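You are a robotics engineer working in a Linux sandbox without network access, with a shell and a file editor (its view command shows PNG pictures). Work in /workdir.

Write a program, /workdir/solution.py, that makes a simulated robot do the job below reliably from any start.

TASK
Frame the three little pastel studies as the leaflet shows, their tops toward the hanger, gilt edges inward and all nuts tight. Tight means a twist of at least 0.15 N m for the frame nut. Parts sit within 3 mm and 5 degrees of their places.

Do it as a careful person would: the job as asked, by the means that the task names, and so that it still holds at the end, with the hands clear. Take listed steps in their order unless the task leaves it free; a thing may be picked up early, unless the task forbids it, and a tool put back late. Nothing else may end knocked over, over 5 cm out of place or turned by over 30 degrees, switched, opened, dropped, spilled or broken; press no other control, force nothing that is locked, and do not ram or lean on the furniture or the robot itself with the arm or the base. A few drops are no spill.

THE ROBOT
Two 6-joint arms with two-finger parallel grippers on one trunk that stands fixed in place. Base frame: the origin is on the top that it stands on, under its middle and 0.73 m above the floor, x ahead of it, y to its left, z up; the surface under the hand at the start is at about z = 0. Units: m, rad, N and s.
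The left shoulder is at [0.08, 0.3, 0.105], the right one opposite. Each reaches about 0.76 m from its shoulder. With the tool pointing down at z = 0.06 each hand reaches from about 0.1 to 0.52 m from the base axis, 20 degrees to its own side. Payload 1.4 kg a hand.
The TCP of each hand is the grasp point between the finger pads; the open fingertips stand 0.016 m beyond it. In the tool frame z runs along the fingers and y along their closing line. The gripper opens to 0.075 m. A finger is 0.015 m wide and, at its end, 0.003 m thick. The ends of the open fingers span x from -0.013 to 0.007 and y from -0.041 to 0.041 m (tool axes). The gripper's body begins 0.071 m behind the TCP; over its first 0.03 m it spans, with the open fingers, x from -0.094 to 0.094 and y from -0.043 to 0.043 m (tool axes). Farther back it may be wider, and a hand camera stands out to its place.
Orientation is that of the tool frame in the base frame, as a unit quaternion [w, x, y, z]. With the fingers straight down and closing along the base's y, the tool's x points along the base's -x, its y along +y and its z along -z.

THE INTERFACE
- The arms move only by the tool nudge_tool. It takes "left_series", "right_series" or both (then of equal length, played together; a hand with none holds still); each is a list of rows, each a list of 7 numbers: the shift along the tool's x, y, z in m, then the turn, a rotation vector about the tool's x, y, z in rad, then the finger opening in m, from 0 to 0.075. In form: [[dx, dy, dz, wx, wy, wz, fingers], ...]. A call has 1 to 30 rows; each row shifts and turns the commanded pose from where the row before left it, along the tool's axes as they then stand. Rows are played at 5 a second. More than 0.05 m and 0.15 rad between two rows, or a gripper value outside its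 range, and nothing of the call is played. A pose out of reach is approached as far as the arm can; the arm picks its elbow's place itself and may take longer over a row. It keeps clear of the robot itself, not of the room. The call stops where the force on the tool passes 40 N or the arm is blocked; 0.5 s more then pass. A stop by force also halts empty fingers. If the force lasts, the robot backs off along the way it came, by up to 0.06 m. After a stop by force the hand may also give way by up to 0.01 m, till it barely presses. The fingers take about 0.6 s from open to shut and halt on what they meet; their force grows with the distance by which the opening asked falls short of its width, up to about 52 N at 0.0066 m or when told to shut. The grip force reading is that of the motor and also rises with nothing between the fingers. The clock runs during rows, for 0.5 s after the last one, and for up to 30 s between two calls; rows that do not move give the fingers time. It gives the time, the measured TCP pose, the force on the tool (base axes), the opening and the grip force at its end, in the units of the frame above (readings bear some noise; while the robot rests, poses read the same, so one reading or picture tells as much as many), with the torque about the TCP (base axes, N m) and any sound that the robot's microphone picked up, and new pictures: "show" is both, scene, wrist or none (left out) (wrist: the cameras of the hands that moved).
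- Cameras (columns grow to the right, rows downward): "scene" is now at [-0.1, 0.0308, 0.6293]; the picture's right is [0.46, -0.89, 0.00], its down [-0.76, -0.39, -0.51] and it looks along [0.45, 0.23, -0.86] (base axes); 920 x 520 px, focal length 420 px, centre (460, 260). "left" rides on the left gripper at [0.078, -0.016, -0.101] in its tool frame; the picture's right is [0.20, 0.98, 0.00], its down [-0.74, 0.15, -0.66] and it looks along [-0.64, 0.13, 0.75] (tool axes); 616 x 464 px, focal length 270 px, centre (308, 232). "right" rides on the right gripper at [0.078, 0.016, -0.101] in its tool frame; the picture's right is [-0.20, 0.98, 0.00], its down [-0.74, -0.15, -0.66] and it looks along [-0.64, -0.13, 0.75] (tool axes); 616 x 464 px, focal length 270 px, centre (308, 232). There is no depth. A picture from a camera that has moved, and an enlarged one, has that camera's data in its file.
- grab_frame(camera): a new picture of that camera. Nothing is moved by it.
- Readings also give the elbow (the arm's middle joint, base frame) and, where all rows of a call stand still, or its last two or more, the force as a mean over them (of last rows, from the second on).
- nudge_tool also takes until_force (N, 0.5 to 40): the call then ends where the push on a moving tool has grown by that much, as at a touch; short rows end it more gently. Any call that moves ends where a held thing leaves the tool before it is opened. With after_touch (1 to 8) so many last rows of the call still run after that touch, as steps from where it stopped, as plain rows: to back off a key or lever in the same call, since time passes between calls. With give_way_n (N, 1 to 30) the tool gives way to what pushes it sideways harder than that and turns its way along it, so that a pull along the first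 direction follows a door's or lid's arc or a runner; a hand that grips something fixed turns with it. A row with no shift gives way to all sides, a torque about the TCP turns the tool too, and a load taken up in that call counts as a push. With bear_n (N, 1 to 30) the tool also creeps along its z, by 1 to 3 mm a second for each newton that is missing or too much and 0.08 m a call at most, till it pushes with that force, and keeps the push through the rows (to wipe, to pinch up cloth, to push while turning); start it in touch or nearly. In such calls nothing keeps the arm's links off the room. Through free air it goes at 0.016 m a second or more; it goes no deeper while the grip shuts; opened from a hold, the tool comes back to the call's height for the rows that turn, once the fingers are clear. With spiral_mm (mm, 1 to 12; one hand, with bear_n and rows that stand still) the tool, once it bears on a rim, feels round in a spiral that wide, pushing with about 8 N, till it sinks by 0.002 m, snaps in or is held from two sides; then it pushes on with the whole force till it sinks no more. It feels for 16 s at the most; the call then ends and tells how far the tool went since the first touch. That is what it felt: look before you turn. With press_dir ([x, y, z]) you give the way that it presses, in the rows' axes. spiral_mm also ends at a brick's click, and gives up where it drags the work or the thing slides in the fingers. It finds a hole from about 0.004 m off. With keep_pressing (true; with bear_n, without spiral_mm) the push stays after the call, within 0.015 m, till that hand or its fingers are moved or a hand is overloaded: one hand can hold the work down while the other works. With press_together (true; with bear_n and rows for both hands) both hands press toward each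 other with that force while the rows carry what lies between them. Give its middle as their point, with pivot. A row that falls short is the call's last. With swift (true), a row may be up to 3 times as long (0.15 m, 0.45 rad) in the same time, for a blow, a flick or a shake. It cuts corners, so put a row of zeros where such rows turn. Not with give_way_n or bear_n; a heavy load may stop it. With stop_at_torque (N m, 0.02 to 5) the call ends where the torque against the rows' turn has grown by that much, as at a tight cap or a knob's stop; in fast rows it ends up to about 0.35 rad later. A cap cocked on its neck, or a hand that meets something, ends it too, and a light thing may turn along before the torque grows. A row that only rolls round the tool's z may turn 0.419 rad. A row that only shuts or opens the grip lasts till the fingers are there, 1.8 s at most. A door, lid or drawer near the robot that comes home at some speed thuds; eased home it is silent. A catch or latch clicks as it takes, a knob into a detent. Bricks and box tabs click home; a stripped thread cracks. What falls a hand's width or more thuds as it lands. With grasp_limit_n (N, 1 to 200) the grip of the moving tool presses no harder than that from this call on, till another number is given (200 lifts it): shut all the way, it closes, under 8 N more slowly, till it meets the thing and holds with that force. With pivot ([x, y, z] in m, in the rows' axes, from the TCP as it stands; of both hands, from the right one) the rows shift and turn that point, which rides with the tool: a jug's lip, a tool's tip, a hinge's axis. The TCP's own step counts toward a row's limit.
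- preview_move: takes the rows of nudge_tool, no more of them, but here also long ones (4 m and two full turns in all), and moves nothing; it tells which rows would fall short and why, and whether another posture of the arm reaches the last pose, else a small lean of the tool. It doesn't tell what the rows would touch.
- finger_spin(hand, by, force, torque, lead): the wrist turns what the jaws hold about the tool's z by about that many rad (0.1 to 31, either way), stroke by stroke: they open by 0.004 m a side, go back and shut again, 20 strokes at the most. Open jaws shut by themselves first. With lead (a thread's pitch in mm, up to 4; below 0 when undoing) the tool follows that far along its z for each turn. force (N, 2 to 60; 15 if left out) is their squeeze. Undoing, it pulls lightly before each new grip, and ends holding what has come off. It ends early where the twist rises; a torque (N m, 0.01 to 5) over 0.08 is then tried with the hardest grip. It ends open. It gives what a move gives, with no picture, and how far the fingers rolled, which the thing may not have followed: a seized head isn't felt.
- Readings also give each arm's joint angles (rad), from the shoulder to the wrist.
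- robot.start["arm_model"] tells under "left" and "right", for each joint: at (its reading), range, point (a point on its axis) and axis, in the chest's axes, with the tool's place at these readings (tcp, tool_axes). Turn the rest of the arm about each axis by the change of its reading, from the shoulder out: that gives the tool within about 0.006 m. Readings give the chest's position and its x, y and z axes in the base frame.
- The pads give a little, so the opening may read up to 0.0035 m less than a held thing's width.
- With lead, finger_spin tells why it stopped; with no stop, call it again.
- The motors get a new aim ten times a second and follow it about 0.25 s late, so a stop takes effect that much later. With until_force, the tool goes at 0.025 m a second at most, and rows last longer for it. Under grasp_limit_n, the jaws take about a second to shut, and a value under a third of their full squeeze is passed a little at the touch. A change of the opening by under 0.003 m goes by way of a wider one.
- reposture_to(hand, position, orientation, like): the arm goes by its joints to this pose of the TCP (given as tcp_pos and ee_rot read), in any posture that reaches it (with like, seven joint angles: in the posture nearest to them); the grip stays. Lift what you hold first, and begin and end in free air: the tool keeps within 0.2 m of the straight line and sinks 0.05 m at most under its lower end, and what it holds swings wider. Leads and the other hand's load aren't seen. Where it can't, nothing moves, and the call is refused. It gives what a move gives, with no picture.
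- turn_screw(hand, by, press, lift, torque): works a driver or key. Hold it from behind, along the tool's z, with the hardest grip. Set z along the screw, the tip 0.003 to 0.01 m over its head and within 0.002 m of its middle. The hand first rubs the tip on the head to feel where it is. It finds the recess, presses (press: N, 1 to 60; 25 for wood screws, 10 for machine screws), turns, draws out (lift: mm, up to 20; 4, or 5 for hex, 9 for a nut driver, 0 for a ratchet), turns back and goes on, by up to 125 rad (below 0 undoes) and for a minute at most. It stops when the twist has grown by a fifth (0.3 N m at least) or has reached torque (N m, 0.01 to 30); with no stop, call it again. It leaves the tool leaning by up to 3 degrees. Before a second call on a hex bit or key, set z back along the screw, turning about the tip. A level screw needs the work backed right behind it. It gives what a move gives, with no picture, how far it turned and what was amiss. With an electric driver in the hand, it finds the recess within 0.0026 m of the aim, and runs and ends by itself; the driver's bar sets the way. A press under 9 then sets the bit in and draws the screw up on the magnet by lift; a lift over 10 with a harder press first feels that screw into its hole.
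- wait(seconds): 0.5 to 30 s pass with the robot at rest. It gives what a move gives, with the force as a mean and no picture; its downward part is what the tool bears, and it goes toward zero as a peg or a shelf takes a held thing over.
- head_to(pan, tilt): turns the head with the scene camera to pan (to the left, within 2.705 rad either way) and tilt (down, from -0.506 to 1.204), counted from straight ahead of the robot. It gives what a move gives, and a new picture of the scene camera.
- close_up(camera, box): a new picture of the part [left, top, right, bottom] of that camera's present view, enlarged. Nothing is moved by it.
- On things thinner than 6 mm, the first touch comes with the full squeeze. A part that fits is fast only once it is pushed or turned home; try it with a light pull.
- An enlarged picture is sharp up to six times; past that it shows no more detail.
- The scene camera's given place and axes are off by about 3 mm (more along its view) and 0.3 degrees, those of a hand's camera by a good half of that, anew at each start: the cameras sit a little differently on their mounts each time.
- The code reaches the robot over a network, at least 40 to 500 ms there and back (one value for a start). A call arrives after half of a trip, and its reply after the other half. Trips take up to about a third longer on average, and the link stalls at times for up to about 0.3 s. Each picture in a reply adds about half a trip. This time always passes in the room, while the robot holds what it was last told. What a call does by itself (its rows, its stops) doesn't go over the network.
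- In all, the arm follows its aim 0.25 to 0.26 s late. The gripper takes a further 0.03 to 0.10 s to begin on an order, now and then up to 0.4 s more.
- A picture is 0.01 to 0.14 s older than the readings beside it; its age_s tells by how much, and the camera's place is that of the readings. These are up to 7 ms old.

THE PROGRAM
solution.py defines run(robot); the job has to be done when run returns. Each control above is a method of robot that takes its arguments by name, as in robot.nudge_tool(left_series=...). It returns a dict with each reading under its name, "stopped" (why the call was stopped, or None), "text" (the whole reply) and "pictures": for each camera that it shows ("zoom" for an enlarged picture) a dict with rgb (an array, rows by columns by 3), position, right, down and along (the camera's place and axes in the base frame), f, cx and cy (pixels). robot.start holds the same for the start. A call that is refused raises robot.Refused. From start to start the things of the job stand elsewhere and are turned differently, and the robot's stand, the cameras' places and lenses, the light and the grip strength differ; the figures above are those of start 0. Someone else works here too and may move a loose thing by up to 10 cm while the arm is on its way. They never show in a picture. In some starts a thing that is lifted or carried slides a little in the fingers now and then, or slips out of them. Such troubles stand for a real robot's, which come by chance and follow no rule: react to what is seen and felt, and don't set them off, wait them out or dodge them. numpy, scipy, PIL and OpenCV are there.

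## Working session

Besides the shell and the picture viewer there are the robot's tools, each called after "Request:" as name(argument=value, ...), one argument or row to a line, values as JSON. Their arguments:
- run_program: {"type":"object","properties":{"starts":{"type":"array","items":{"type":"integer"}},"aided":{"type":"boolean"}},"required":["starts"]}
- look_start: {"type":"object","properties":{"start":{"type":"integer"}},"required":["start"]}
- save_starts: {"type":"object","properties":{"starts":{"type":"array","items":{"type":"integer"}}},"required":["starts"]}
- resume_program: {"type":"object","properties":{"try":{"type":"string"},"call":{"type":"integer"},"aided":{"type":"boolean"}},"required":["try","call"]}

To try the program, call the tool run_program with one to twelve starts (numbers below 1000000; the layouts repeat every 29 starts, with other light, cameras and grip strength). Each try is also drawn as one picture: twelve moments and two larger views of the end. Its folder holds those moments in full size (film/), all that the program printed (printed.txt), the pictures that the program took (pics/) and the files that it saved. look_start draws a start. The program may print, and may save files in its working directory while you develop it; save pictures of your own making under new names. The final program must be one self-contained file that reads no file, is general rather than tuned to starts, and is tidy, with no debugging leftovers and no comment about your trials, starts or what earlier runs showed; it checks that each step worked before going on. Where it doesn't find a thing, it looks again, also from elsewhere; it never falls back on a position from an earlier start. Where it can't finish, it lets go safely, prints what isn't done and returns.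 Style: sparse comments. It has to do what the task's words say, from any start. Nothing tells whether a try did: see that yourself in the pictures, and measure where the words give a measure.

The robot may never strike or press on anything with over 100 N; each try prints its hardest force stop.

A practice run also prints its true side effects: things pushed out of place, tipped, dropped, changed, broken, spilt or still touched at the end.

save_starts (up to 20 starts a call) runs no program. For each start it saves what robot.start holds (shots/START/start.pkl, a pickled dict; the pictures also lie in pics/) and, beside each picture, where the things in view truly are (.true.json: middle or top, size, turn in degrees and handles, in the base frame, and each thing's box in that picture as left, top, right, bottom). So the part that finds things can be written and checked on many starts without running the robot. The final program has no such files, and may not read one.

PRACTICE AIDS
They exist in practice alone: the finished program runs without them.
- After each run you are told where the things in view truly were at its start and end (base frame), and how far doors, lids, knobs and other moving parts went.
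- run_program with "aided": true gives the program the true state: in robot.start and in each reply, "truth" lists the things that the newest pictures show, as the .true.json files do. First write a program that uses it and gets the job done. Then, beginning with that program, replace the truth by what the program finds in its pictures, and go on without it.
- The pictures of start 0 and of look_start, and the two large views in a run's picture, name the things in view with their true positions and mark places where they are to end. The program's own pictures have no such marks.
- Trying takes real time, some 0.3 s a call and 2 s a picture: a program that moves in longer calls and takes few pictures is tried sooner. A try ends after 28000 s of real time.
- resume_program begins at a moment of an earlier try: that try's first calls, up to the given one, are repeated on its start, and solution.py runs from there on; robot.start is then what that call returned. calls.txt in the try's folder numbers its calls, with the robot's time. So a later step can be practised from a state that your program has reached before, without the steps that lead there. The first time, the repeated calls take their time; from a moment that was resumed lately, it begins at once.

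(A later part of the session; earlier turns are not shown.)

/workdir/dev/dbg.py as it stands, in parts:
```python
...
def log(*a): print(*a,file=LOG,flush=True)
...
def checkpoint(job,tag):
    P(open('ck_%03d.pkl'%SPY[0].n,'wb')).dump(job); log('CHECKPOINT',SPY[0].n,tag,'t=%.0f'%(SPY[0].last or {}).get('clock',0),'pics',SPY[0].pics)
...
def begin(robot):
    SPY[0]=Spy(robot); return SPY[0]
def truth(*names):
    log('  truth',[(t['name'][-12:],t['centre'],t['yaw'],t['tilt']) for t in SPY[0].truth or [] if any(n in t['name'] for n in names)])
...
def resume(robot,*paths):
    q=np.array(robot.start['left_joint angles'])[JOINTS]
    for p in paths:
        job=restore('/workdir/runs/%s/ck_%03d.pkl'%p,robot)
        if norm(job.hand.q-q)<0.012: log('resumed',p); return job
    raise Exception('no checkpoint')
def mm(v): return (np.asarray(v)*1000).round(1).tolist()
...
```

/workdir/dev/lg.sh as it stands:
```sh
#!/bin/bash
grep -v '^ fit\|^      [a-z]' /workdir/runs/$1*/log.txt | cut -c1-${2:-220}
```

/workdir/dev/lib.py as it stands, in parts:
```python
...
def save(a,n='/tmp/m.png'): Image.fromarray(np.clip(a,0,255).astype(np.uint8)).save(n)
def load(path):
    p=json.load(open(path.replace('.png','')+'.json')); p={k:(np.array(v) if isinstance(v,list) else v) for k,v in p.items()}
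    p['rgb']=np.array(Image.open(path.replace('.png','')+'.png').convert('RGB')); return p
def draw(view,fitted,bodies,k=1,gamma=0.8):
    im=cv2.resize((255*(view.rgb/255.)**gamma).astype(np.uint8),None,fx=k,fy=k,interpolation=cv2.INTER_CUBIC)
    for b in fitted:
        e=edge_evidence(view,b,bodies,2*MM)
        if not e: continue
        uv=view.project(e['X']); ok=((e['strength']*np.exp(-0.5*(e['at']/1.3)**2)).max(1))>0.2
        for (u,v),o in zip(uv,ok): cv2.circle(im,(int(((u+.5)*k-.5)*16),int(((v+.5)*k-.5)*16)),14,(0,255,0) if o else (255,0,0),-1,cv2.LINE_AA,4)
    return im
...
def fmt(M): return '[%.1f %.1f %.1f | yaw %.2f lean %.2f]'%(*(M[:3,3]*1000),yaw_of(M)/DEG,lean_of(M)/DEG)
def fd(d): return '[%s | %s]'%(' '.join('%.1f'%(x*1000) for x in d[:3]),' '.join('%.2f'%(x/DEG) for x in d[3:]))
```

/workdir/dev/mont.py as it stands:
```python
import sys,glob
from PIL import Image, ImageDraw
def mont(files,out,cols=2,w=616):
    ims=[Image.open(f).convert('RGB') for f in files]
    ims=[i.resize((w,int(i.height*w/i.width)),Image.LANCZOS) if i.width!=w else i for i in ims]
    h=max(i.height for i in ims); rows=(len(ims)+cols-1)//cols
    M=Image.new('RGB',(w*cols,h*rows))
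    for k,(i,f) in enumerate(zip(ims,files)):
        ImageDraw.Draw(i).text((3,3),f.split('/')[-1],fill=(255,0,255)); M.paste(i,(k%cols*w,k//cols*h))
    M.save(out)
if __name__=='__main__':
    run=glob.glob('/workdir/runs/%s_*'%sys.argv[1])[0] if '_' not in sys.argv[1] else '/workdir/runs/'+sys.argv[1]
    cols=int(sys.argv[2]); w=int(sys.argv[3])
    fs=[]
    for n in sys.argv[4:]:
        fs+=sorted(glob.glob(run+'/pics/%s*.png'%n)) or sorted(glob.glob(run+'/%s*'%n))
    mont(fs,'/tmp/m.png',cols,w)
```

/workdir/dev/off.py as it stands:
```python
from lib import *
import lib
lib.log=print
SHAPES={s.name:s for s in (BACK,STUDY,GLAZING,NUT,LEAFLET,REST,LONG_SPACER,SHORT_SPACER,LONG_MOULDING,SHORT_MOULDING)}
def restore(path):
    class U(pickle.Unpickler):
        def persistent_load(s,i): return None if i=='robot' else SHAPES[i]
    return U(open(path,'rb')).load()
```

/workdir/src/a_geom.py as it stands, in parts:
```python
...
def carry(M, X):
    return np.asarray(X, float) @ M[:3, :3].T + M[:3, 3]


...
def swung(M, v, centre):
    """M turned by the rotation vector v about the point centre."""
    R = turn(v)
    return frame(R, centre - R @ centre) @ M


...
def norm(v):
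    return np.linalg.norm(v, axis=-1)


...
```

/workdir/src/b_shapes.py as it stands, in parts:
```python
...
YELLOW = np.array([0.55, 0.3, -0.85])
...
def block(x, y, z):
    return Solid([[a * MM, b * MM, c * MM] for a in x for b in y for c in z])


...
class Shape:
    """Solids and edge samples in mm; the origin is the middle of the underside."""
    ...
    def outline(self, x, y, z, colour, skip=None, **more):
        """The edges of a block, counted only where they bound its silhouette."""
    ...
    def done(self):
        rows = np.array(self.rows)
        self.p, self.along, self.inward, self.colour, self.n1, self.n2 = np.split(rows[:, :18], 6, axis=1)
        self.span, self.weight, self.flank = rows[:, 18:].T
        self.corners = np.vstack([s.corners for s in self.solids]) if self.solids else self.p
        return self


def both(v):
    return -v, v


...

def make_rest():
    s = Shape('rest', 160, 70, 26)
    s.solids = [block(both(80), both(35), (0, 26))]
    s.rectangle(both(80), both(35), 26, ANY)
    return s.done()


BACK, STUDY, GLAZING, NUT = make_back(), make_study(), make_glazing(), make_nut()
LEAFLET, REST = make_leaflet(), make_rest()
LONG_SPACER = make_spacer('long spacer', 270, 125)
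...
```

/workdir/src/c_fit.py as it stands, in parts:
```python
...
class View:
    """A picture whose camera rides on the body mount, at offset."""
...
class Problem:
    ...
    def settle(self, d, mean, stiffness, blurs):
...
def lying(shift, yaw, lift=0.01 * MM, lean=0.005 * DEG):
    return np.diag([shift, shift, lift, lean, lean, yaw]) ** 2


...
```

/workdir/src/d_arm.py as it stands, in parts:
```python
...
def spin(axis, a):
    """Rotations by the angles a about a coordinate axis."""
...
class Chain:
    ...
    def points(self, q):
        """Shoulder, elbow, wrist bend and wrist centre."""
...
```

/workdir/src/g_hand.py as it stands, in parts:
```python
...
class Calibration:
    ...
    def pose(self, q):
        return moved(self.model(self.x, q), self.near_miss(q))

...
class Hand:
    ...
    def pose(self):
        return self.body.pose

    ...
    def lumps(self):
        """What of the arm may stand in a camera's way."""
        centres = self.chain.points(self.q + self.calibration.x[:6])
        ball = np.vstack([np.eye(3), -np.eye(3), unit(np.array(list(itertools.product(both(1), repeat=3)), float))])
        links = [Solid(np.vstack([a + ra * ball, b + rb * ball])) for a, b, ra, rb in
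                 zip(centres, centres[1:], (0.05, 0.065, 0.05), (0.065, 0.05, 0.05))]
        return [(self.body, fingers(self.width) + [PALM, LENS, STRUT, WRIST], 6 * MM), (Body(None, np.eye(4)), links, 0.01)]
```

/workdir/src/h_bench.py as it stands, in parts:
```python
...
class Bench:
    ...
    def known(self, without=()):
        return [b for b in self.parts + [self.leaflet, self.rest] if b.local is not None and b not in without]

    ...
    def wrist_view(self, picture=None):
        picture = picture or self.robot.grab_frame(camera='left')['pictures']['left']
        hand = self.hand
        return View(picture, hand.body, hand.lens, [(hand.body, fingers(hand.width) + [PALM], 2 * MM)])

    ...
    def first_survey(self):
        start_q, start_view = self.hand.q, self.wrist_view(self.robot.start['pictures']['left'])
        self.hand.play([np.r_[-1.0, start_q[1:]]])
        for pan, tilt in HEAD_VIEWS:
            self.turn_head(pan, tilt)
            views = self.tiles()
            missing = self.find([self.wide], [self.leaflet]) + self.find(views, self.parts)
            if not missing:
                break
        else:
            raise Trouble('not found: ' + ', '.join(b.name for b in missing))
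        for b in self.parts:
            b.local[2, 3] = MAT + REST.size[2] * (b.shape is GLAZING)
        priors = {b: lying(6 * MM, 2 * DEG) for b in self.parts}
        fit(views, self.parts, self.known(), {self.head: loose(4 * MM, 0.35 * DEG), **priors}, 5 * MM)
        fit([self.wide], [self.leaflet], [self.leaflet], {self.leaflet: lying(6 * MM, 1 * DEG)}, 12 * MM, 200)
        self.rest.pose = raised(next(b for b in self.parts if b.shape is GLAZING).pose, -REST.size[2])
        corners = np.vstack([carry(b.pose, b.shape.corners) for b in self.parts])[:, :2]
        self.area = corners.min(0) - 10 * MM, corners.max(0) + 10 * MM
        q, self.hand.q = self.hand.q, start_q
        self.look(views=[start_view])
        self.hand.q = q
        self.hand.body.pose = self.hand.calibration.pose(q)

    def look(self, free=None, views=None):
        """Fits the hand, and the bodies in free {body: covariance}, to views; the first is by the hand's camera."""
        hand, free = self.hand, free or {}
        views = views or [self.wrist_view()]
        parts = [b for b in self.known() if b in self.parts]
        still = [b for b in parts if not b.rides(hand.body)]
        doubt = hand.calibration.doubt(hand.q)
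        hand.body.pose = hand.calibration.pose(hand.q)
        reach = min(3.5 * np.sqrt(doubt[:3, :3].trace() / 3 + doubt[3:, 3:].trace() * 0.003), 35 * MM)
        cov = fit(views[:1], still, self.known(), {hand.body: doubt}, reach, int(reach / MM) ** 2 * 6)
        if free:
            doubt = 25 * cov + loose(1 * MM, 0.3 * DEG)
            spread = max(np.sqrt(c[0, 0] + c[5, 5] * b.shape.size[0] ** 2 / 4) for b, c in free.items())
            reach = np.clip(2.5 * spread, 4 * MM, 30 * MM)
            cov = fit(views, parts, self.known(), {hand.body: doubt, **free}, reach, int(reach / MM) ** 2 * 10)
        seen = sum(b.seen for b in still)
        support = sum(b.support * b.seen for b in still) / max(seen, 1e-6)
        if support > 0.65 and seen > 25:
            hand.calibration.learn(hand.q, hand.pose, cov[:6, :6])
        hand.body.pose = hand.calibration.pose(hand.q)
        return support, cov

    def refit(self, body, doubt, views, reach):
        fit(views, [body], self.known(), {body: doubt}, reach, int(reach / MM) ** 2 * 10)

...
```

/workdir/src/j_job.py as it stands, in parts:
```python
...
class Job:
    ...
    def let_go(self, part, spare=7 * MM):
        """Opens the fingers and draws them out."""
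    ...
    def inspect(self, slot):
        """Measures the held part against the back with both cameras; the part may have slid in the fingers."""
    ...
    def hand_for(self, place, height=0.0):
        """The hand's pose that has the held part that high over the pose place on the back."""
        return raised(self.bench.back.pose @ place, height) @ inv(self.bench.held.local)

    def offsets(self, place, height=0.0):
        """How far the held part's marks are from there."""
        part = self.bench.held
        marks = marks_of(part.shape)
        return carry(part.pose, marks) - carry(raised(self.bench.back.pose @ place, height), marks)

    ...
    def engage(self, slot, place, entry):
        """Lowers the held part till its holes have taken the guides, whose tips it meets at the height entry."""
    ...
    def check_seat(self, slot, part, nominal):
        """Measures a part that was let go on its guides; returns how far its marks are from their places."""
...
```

View /tmp/m.png

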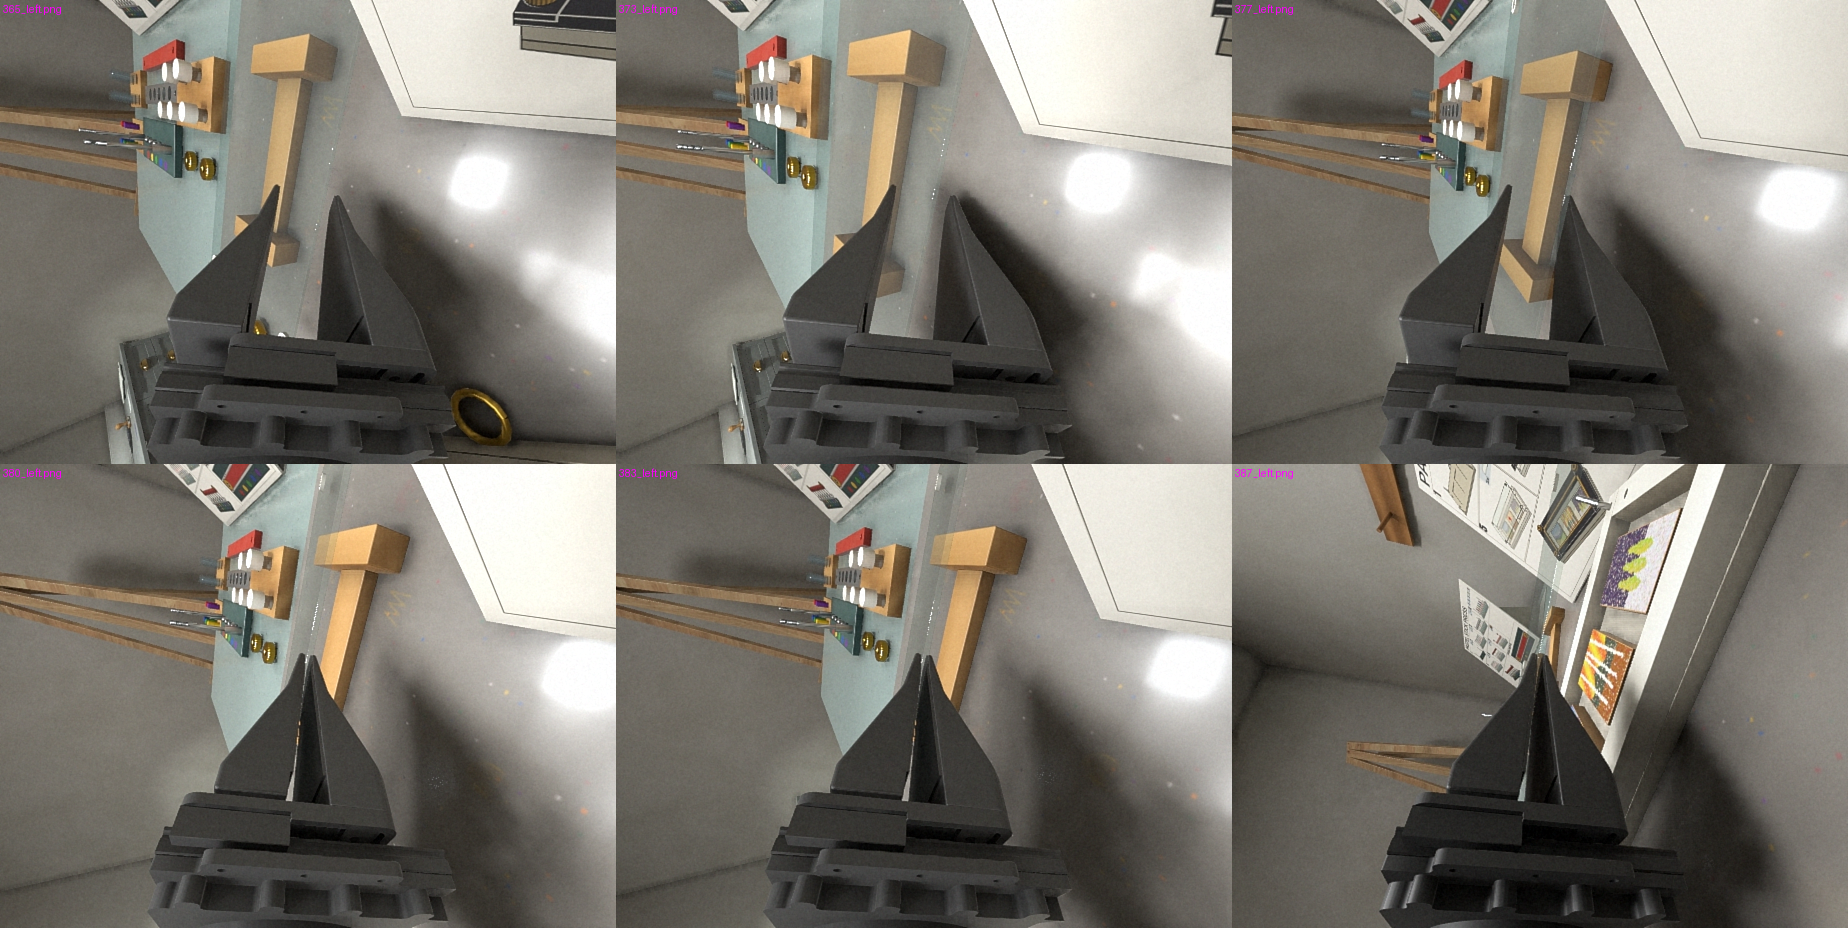

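```bash
cd /workdir; python3 dev/mont.py 029 2 920 362 f326_1 384 f347_1
```

```text
(no output)
```

View /tmp/m.png

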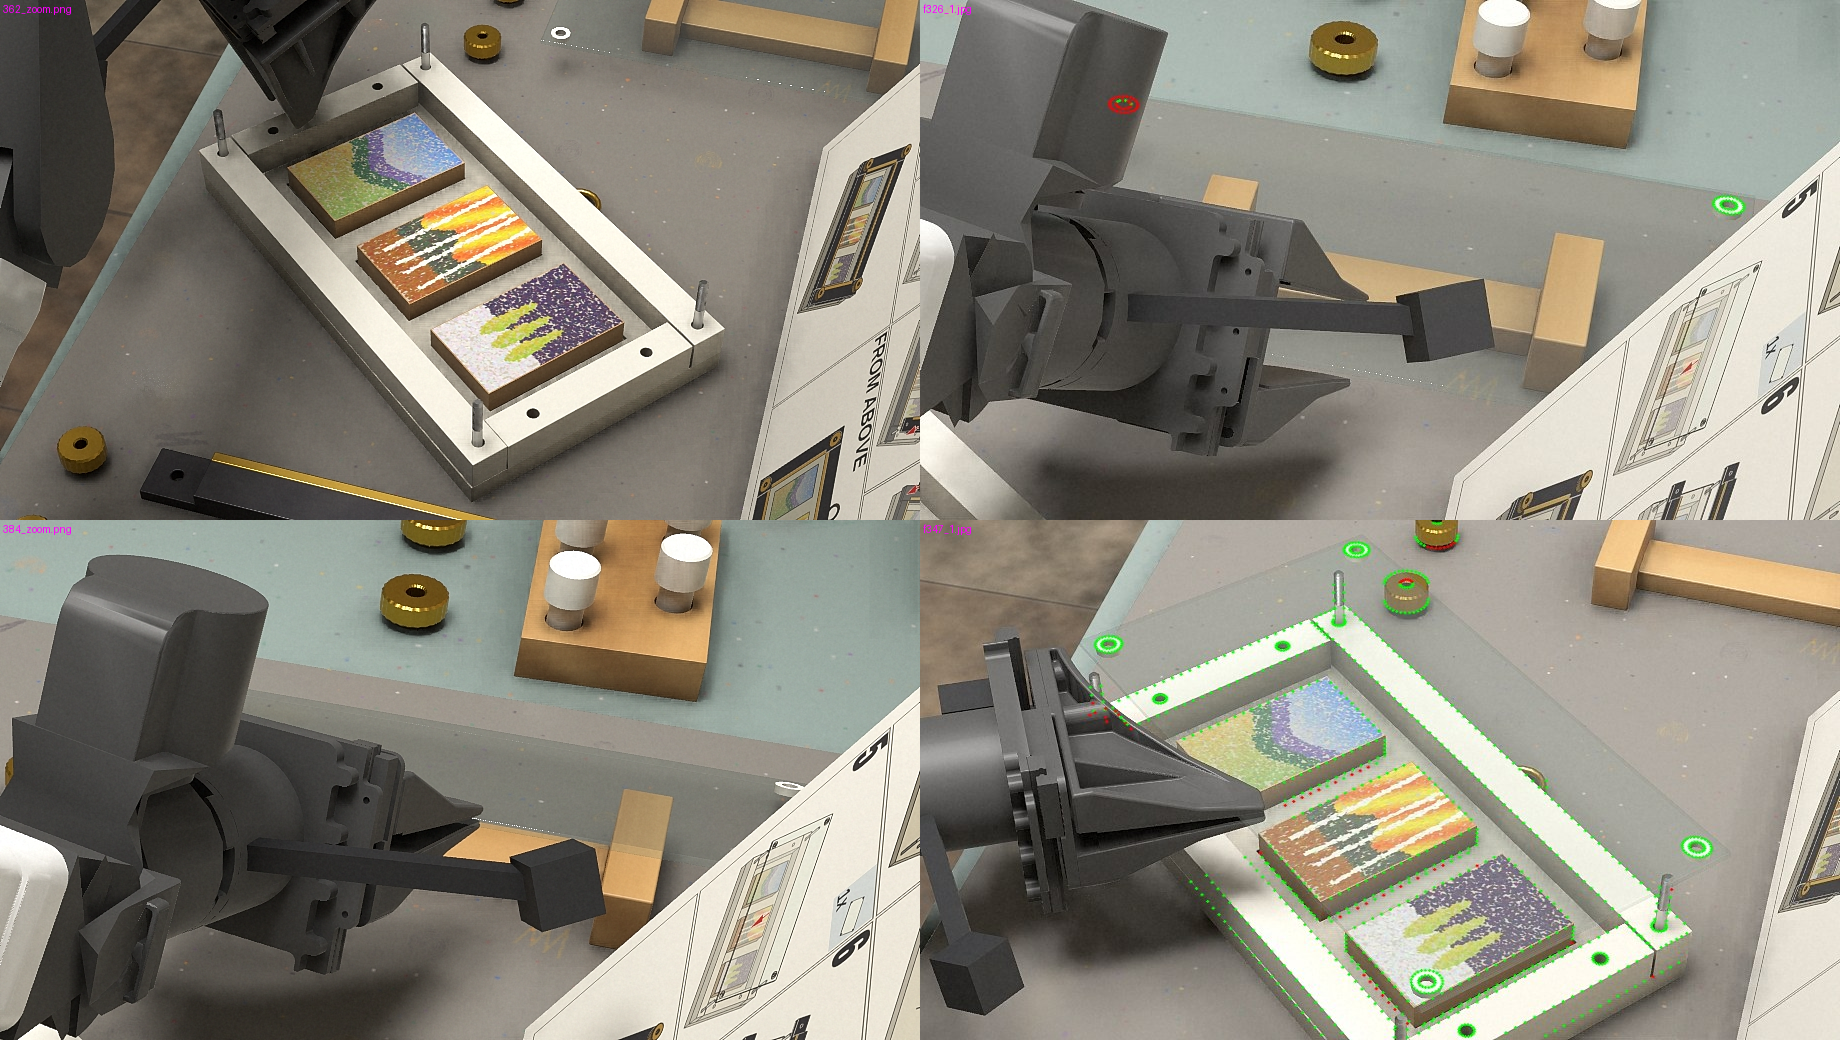

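```bash
cd /workdir/dev; cat > t_h.py <<'E'
from off import *
job=restore('/workdir/runs/025_start6/ck_322.pkl'); b=job.bench
G=[p for p in b.parts if p.shape is GLAZING][0]
def un(f,uv,z):
    v=View(load(f),b.head); C=v.pose
    d=C[:3,:3]@np.r_[(np.array(uv)-v.centre)/v.f,1]; X=C[:3,3]+d*(z-C[2,3])/d[2]
    return (carry(inv(b.rest.pose),X)*1e3).round(1)
R='/workdir/runs/029_start6/pics/'
for uv in [(291,175),(340,181),(634,234),(683,240),(666,349),(613,342)]: print(uv,un(R+'366_zoom.png',uv,0.035))
for uv in [(644,19),(675,24)]: print(uv,un(R+'362_zoom.png',uv,0.035))
for uv in [(642,50),(672,54),(868,90)]: print('foot',uv,un(R+'362_zoom.png',uv,0.009))
for z in (0.019,0.023,0.025,0.027,0.029):
    print(z,[un(R+'366_zoom.png',uv,z) for uv in [(420,254),(622,285),(612,332)]], un(R+'366_zoom.png',(612,356),0.009))
E
python3 t_h.py; cd ..; python3 - <<'E'
from PIL import Image
a=Image.open('runs/029_start6/pics/366_zoom.png').crop((260,150,720,410)).resize((1380,780),Image.LANCZOS); a.save('/tmp/m.png')
E
```

```text
(291, 175) [ 79.7 -33.   26. ]
(340, 181) [ 59.6 -34.6  26. ]
(634, 234) [-60.1 -32.6  26. ]
(683, 240) [-79.3 -34.2  26. ]
(666, 349) [-80.3  37.   26. ]
(613, 342) [-60.4  38.5  26. ]
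(644, 19) [79.8 36.6 26. ]
(675, 24) [60.5 36.1 26. ]
foot (642, 50) [79.4 33.6  0. ]
foot (672, 54) [60.6 32.2  0. ]
foot (868, 90) [-61.5  32.5   0. ]
0.019 [array([ 21.4, -17.3,  10. ]), array([-59.9, -20.1,  10. ]), array([-59.7,  11.2,  10. ])] [-61.9  13.1  -0. ]
0.023 [array([ 21. , -11.8,  14. ]), array([-59.8, -14.6,  14. ]), array([-59.6,  16.5,  14. ])] [-61.9  13.1  -0. ]
0.025 [array([20.8, -9.1, 16. ]), array([-59.7, -11.8,  16. ]), array([-59.6,  19.2,  16. ])] [-61.9  13.1  -0. ]
0.027 [array([20.6, -6.3, 18. ]), array([-59.7,  -9.1,  18. ]), array([-59.5,  21.8,  18. ])] [-61.9  13.1  -0. ]
0.029 [array([20.4, -3.6, 20. ]), array([-59.6,  -6.3,  20. ]), array([-59.4,  24.5,  20. ])] [-61.9  13.1  -0. ]
```

View /tmp/m.png

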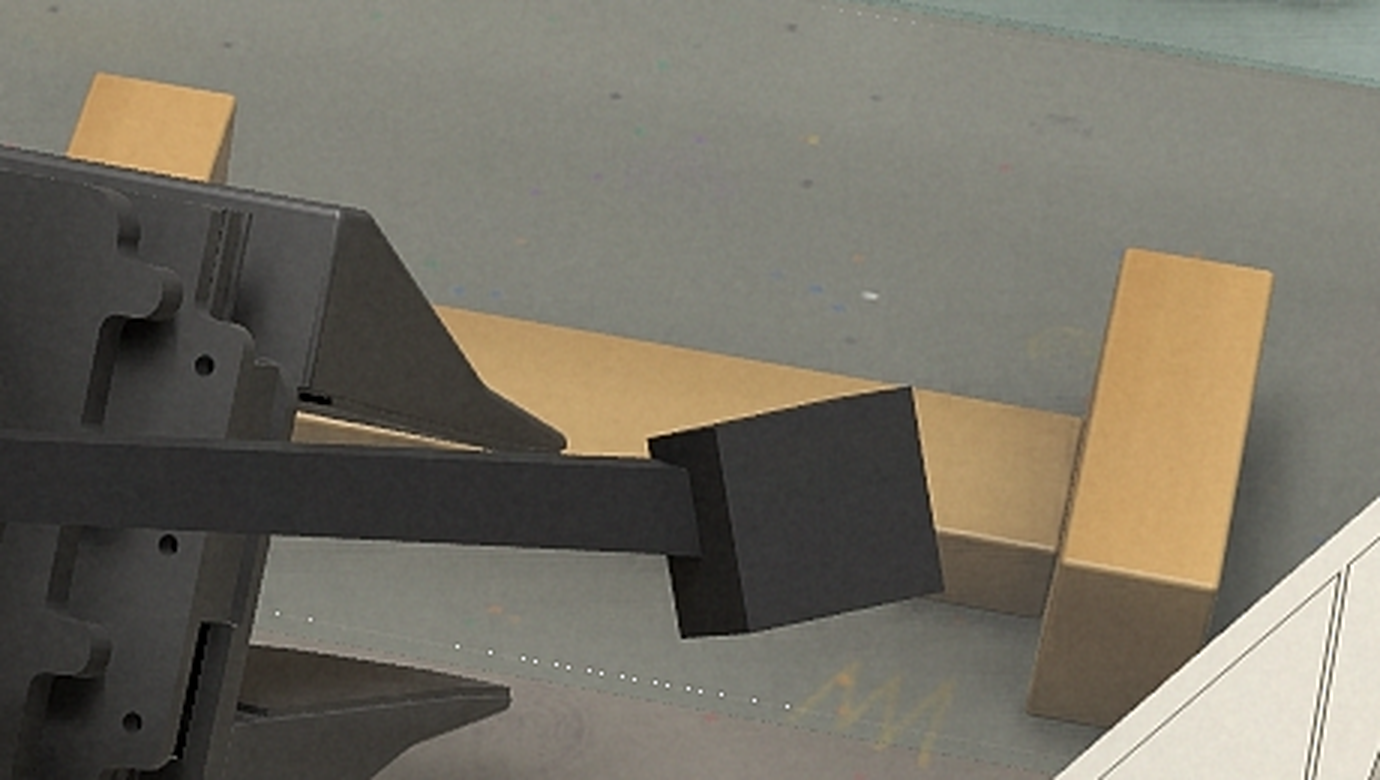

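```bash
cd /workdir; python3 - <<'E'
p='src/b_shapes.py'; s=open(p).read()
old=s[s.index("def make_rest():"):s.index("BACK, STUDY, GLAZING, NUT =")]
s=s.replace(old,'''def make_rest():
    s = Shape('rest', 160, 70, 26)
    for x, y, z in (((-80, -60), both(35), (0, 26)), ((60, 80), both(35), (0, 26)), (both(60), both(15), (0, 13))):
        s.solids.append(block(x, y, z))
        s.outline(x, y, z, YELLOW)
    return s.done()


''')
open(p,'w').write(s)
p='src/h_bench.py'; s=open(p).read()
s=s.replace("parts = [b for b in self.known() if b in self.parts]","parts = self.known([self.leaflet])")
s=s.replace('''-REST.size[2])
''','''-REST.size[2])
        self.refit(self.rest, lying(4 * MM, 1.5 * DEG), views, 8 * MM)
''')
open(p,'w').write(s)
p='src/g_hand.py'; s=open(p).read()
s=s.replace('''        centres = self.chain.points(self.q + self.calibration.x[:6])
''','''        q = self.q + self.calibration.x[:6]
        centres = self.chain.points(q)
        centres = np.vstack([centres, centres[3] - 0.08 * (spin(2, -q[0]) @ spin(1, q[1:4].sum()))[:, 0]])
''')
s=s.replace("(0.05, 0.065, 0.05), (0.065, 0.05, 0.05))","(0.05, 0.065, 0.05, 0.04), (0.065, 0.05, 0.05, 0.04))")
open(p,'w').write(s)
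E
cd dev; cat > t_h.py <<'E'
from off import *
job=restore('/workdir/runs/029_start6/ck_334.pkl'); b=job.bench; h=b.hand; ch=h.chain
for l in open('/workdir/runs/029_start6/moves.txt'):
    m=json.loads(l); a,q=np.array(m['a']),np.array(m['q'])
    print(m['n'],m['by'],'step',((a-m['prev'])/DEG).round(1),'q-a',((q-a)/DEG).round(2),fd(gap(ch.pose(a),ch.pose(q))))
R='/workdir/runs/029_start6/pics/'
v=View(load(R+'374_zoom.png'),b.head,blockers=h.lumps()); w=b.wrist_view(load(R+'373_left.png'))
b.refit(b.rest,lying(4*MM,1.5*DEG),[v],8*MM); print(fmt(b.rest.pose),b.rest.support,b.rest.seen)
p0=h.pose; print(b.look(views=[w])[0],fd(gap(p0,h.pose)))
im=[draw(x,b.known(),b.known(),1) for x in (v,w)]
save(np.hstack([im[0],np.pad(im[1],((0,56),(0,0),(0,0)))]))
E
python3 t_h.py
```

```text
324 travel/run step [  0.    4.2   5.7 -10.    0.    0. ] q-a [-0.16 -0.48 -0.4   0.54 -0.58 -0.04] [0.2 0.1 6.5 | -0.31 -0.25 -0.38]
327 settle/run step [-0.   0.  -0.1  0.  -0.  -0. ] q-a [-0.18 -0.42 -0.32  0.45 -0.57 -0.02] [0.2 0.4 5.5 | -0.30 -0.20 -0.35]
328 settle/run step [ 0.1  0.3  0.2 -0.3  0.3  0. ] q-a [-0.15 -0.55 -0.31  0.57 -0.48 -0.01] [0.0 0.4 6.4 | -0.27 -0.20 -0.29]
329 settle/run step [ 0.   0.2  0.1 -0.2  0.1  0. ] q-a [-0.16 -0.59 -0.07  0.37 -0.54 -0.01] [-0.5 0.4 5.8 | -0.30 -0.20 -0.34]
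332 go/run step [ 0.2  2.5 -3.3  0.7  0.2  0.1] q-a [-0.24 -0.76  0.94 -0.69 -0.63 -0.05] [-1.6 1.7 4.2 | -0.38 -0.41 -0.36]
335 go/run step [ 0.1 -0.4  1.5 -5.3  0.5 -1.3] q-a [-0.02  0.83 -0.14  1.03 -0.43  0.28] [-1.0 -0.7 -12.3 | 0.27 1.75 -0.34]
338 grip/run step [0. 0. 0. 0. 0. 0.] q-a [-0.1   0.73 -0.4  -1.47 -0.39  0.46] [2.0 -0.7 1.3 | -0.89 -0.87 -0.20]
341 go/run step [ 0.  -1.3 -1.8  2.2  0.1  0.5] q-a [-0.08  0.74  0.66  0.22 -0.43  0.21] [-1.8 0.5 -14.5 | 0.30 1.63 -0.30]
345 travel/run step [  0.   11.9   1.3 -13.2  -0.    0. ] q-a [-0.08  0.01 -0.03  1.49 -0.04  0.54] [0.2 0.5 -1.5 | -0.62 1.90 0.03]
[764.6 29.6 9.0 | yaw 87.78 lean 0.00] 0.9910507671836136 43.0
0.9286431610684377 [-1.4 3.1 0.2 | 0.56 -0.47 -0.02]
```

View /tmp/m.png

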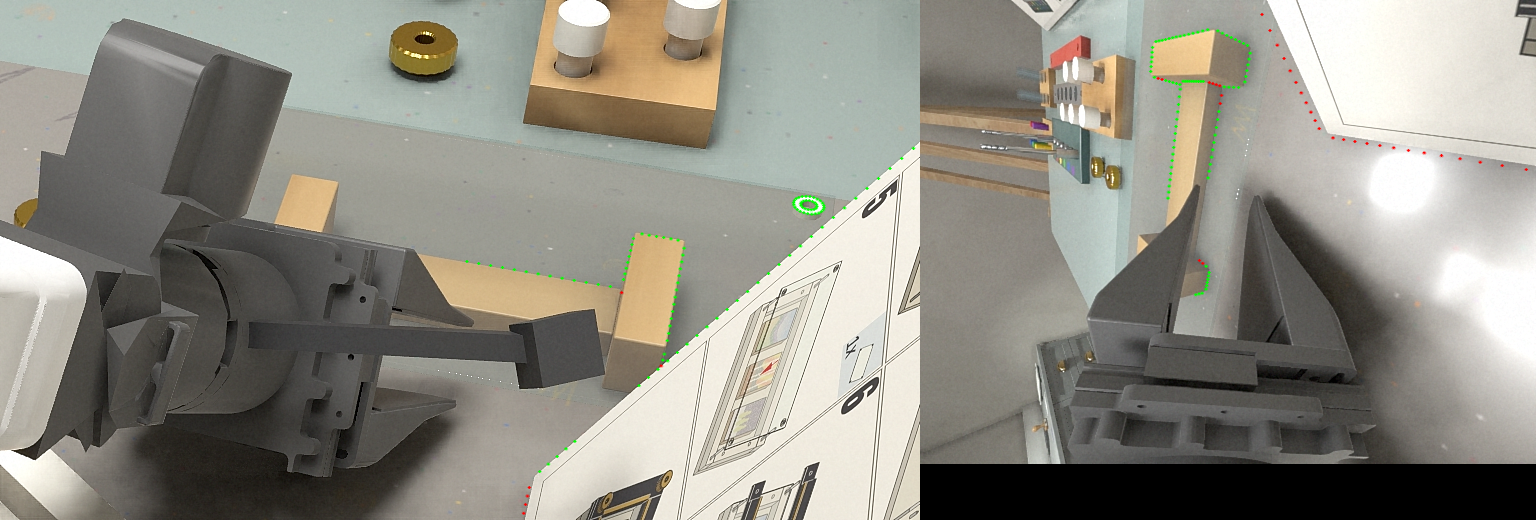

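```bash
cd /workdir; cat > solution.py <<'E'
import sys; sys.path.insert(0,'/workdir/dev')
from dbg import *
def run(robot):
    robot=begin(robot); job=resume(robot,('029_start6',347))
    bench,hand,plan=job.bench,job.hand,job.plan
    part=bench.held; slot=[s for s in job.slots if s.shape is GLAZING][0]
    job.hold=part.local
    seat=min(slot.poses,key=lambda M:norm(gap(bench.back.pose@M,part.pose)))
    side=np.sign(inv(part.local)[1,3])
    lean=lambda a: seat@swung(np.eye(4),[side*a,0,0],np.array([0,-side*68*MM,0]))
    job.engage(slot,lean(4*DEG),slot.entry)
    checkpoint(job,'engaged')
    hand.trim=np.zeros(6)
    for h,a in ((17,3.5),(13,3),(9,3),(5,3.5),(1,3.5)):
        hand.settle(job.hand_for(lean(a*DEG),h*MM),PAD[None],1.5*MM,0,2)
        log(h,'read',mm(job.offsets(seat)),hand.force)
        job.inspect(slot)
        log(h,'seen',mm(job.offsets(seat)),part.support); truth('glaz')
    checkpoint(job,'down')
    job.let_go(part,4*MM)
    log(mm(job.check_seat(slot,part,seat)))
    checkpoint(job,'free')
E
```

```text
(no output)
```

Request:
resume_program(
  try="029_start6",
  call=347,
  aided=true,
)

```text
start 6: the program ran to its end; ended at 437 s after 38 calls; force stops 0; side effects: none; picture: runs/030_start6/film.png
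truly, at the start (base frame, m): frame back middle [0.519, 0.138, 0.039], turned 178.0 degrees; little hill study middle [0.412, 0.295, 0.017], turned 178.0 degrees; little birch study middle [0.568, 0.289, 0.017], turned 178.0 degrees; little pear study middle [0.49, 0.292, 0.017], turned 178.0 degrees; long spacer middle [0.755, 0.298, 0.018], turned 178.0 degrees; short spacer middle [0.224, 0.08, 0.018], turned -92.0 degrees; long moulding middle [0.339, 0.141, 0.016], turned -92.0 degrees; short moulding middle [0.231, 0.25, 0.016], turned -92.0 degrees; long spacer middle [0.753, 0.25, 0.018], turned 178.0 degrees; short spacer middle [0.169, 0.082, 0.018], turned -92.0 degrees; long moulding middle [0.283, 0.143, 0.016], turned -92.0 degrees; short moulding middle [0.176, 0.252, 0.016], turned -92.0 degrees; glazing sheet middle [0.765, 0.025, 0.036], turned -92.0 degrees; frame nut middle [0.766, 0.2, 0.016], turned 178.0 degrees; frame nut middle [0.706, 0.202, 0.016], turned 178.0 degrees; frame nut middle [0.345, 0.316, 0.016], turned 178.0 degrees
truly, at the end (base frame, m): frame back middle [0.524, 0.166, 0.039], turned -131.0 degrees; little hill study middle [0.565, 0.229, 0.026], turned -132.0 degrees; little birch study middle [0.515, 0.173, 0.026], turned -132.0 degrees; little pear study middle [0.466, 0.119, 0.026], turned -131.0 degrees; long spacer middle [0.566, 0.129, 0.03], turned -131.0 degrees; short spacer middle [0.598, 0.268, 0.03], turned -42.0 degrees; long moulding middle [0.339, 0.141, 0.016], turned -92.0 degrees; short moulding middle [0.231, 0.25, 0.016], turned -92.0 degrees; long spacer middle [0.464, 0.219, 0.03], turned -131.0 degrees; short spacer middle [0.432, 0.08, 0.03], turned -41.0 degrees; long moulding middle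 [0.283, 0.143, 0.016], turned -92.0 degrees; short moulding middle [0.176, 0.252, 0.016], turned -92.0 degrees; glazing sheet middle [0.516, 0.175, 0.047], turned -131.0 degrees; frame nut middle [0.766, 0.2, 0.016], turned 178.0 degrees; frame nut middle [0.706, 0.202, 0.016], turned 178.0 degrees; frame nut middle [0.345, 0.316, 0.016], turned 178.0 degrees
```

```bash
cd /workdir; dev/lg.sh 030
```

```text
resumed ('029_start6', 347)
lined up [[1.1, -0.3, 0.9], [0.7, -0.7, 0.6], [0.3, 0.3, 0.4], [-0.0, -0.1, 0.1]]
lined up [[1.1, 0.8, 2.2], [1.0, 0.7, 1.4], [0.9, 0.9, 3.3], [0.8, 0.8, 2.5]]
   read [[-0.1, 0.6, -5.6], [-0.2, 0.5, -5.6], [-0.3, 0.7, -6.9], [-0.4, 0.7, -6.9]]
   seen [[0.4, 0.8, -5.1], [0.2, 0.6, -5.1], [0.0, 1.1, -6.0], [-0.1, 0.9, -6.1]]
  truth [('lazing sheet', [0.516, 0.175, 0.069], -131.0, 4)]
CHECKPOINT 365 engaged t=0 pics 6
17 read [[0.9, 0.4, 16.2], [0.8, -0.2, 26.0], [-0.1, 1.3, 11.7], [-0.2, 0.6, 21.6]] [ 0.5  0.2 -0.9]
17 seen [[0.7, 0.6, 17.0], [0.7, 0.0, 26.8], [-0.3, 1.4, 11.8], [-0.3, 0.8, 21.6]] 0.9634730804778686
  truth [('lazing sheet', [0.516, 0.175, 0.059], -131.0, 4)]
13 read [[0.5, 0.4, 12.2], [0.4, 0.1, 19.4], [0.0, 0.8, 10.9], [-0.0, 0.5, 18.1]] [ 0.1 -0.9  0.4]
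13 seen [[0.7, 0.6, 12.4], [0.6, 0.2, 19.5], [0.2, 1.1, 11.6], [0.0, 0.7, 18.7]] 0.9453698690006105
  truth [('lazing sheet', [0.516, 0.175, 0.056], -131.0, 3)]
9 read [[0.3, 0.5, 9.2], [0.2, 0.1, 16.9], [-0.3, 1.1, 6.8], [-0.4, 0.6, 14.4]] [-2.8 -1.3  3.7]
9 seen [[0.4, 0.5, 9.3], [0.3, 0.1, 17.1], [-0.3, 1.0, 6.8], [-0.3, 0.6, 14.6]] 0.9471705354192833
  truth [('lazing sheet', [0.515, 0.174, 0.052], -131.0, 3)]
5 read [[-0.3, 0.0, 4.5], [-0.2, -0.2, 13.0], [-0.4, 0.1, 4.0], [-0.3, -0.1, 12.5]] [-1.6  0.4  0.2]
5 seen [[-0.2, 0.3, 4.2], [-0.0, 0.0, 12.8], [-0.3, 0.4, 3.7], [-0.2, 0.2, 12.3]] 0.9232667328465755
  truth [('lazing sheet', [0.515, 0.174, 0.048], -131.0, 4)]
1 read [[0.0, 0.4, 1.5], [0.1, 0.0, 10.0], [-0.3, 0.7, 1.0], [-0.3, 0.4, 9.5]] [-4.  -1.1  2.2]
1 seen [[0.5, 0.5, 1.9], [0.7, 0.3, 10.3], [0.5, 0.5, 1.5], [0.7, 0.3, 9.9]] 0.937543863670379
  truth [('lazing sheet', [0.516, 0.174, 0.046], -131.0, 3)]
CHECKPOINT 381 down t=0 pics 16
SEATED? glazing [[0.9, -0.6, 1.0], [0.5, -0.7, -3.5], [0.9, 0.0, 1.4], [0.5, -0.1, -3.2]] 0.64/0.65 119
  truth [('lazing sheet', [0.516, 0.175, 0.047], -131.0, 4)]
[[1.3, -0.5, 0.5], [1.3, -0.5, 0.8], [1.3, -0.5, 0.9], [1.3, -0.5, 1.1]]
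CHECKPOINT 385 free t=0 pics 18
```

```bash
cd /workdir; ls runs/030*/pics/*.png | tail -4; python3 - <<'E'
import glob
from PIL import Image
f=sorted(glob.glob('/workdir/runs/030*/pics/*.png'))[-4:]
M=Image.new('RGB',(616+920,1040))
for k,x in enumerate(f): M.paste(Image.open(x),((k%2)*616,(k//2)*520))
M.save('/tmp/m.png')
E
```

```text
runs/030_start6/pics/423_left.png
runs/030_start6/pics/424_zoom.png
runs/030_start6/pics/427_left.png
runs/030_start6/pics/428_zoom.png
```

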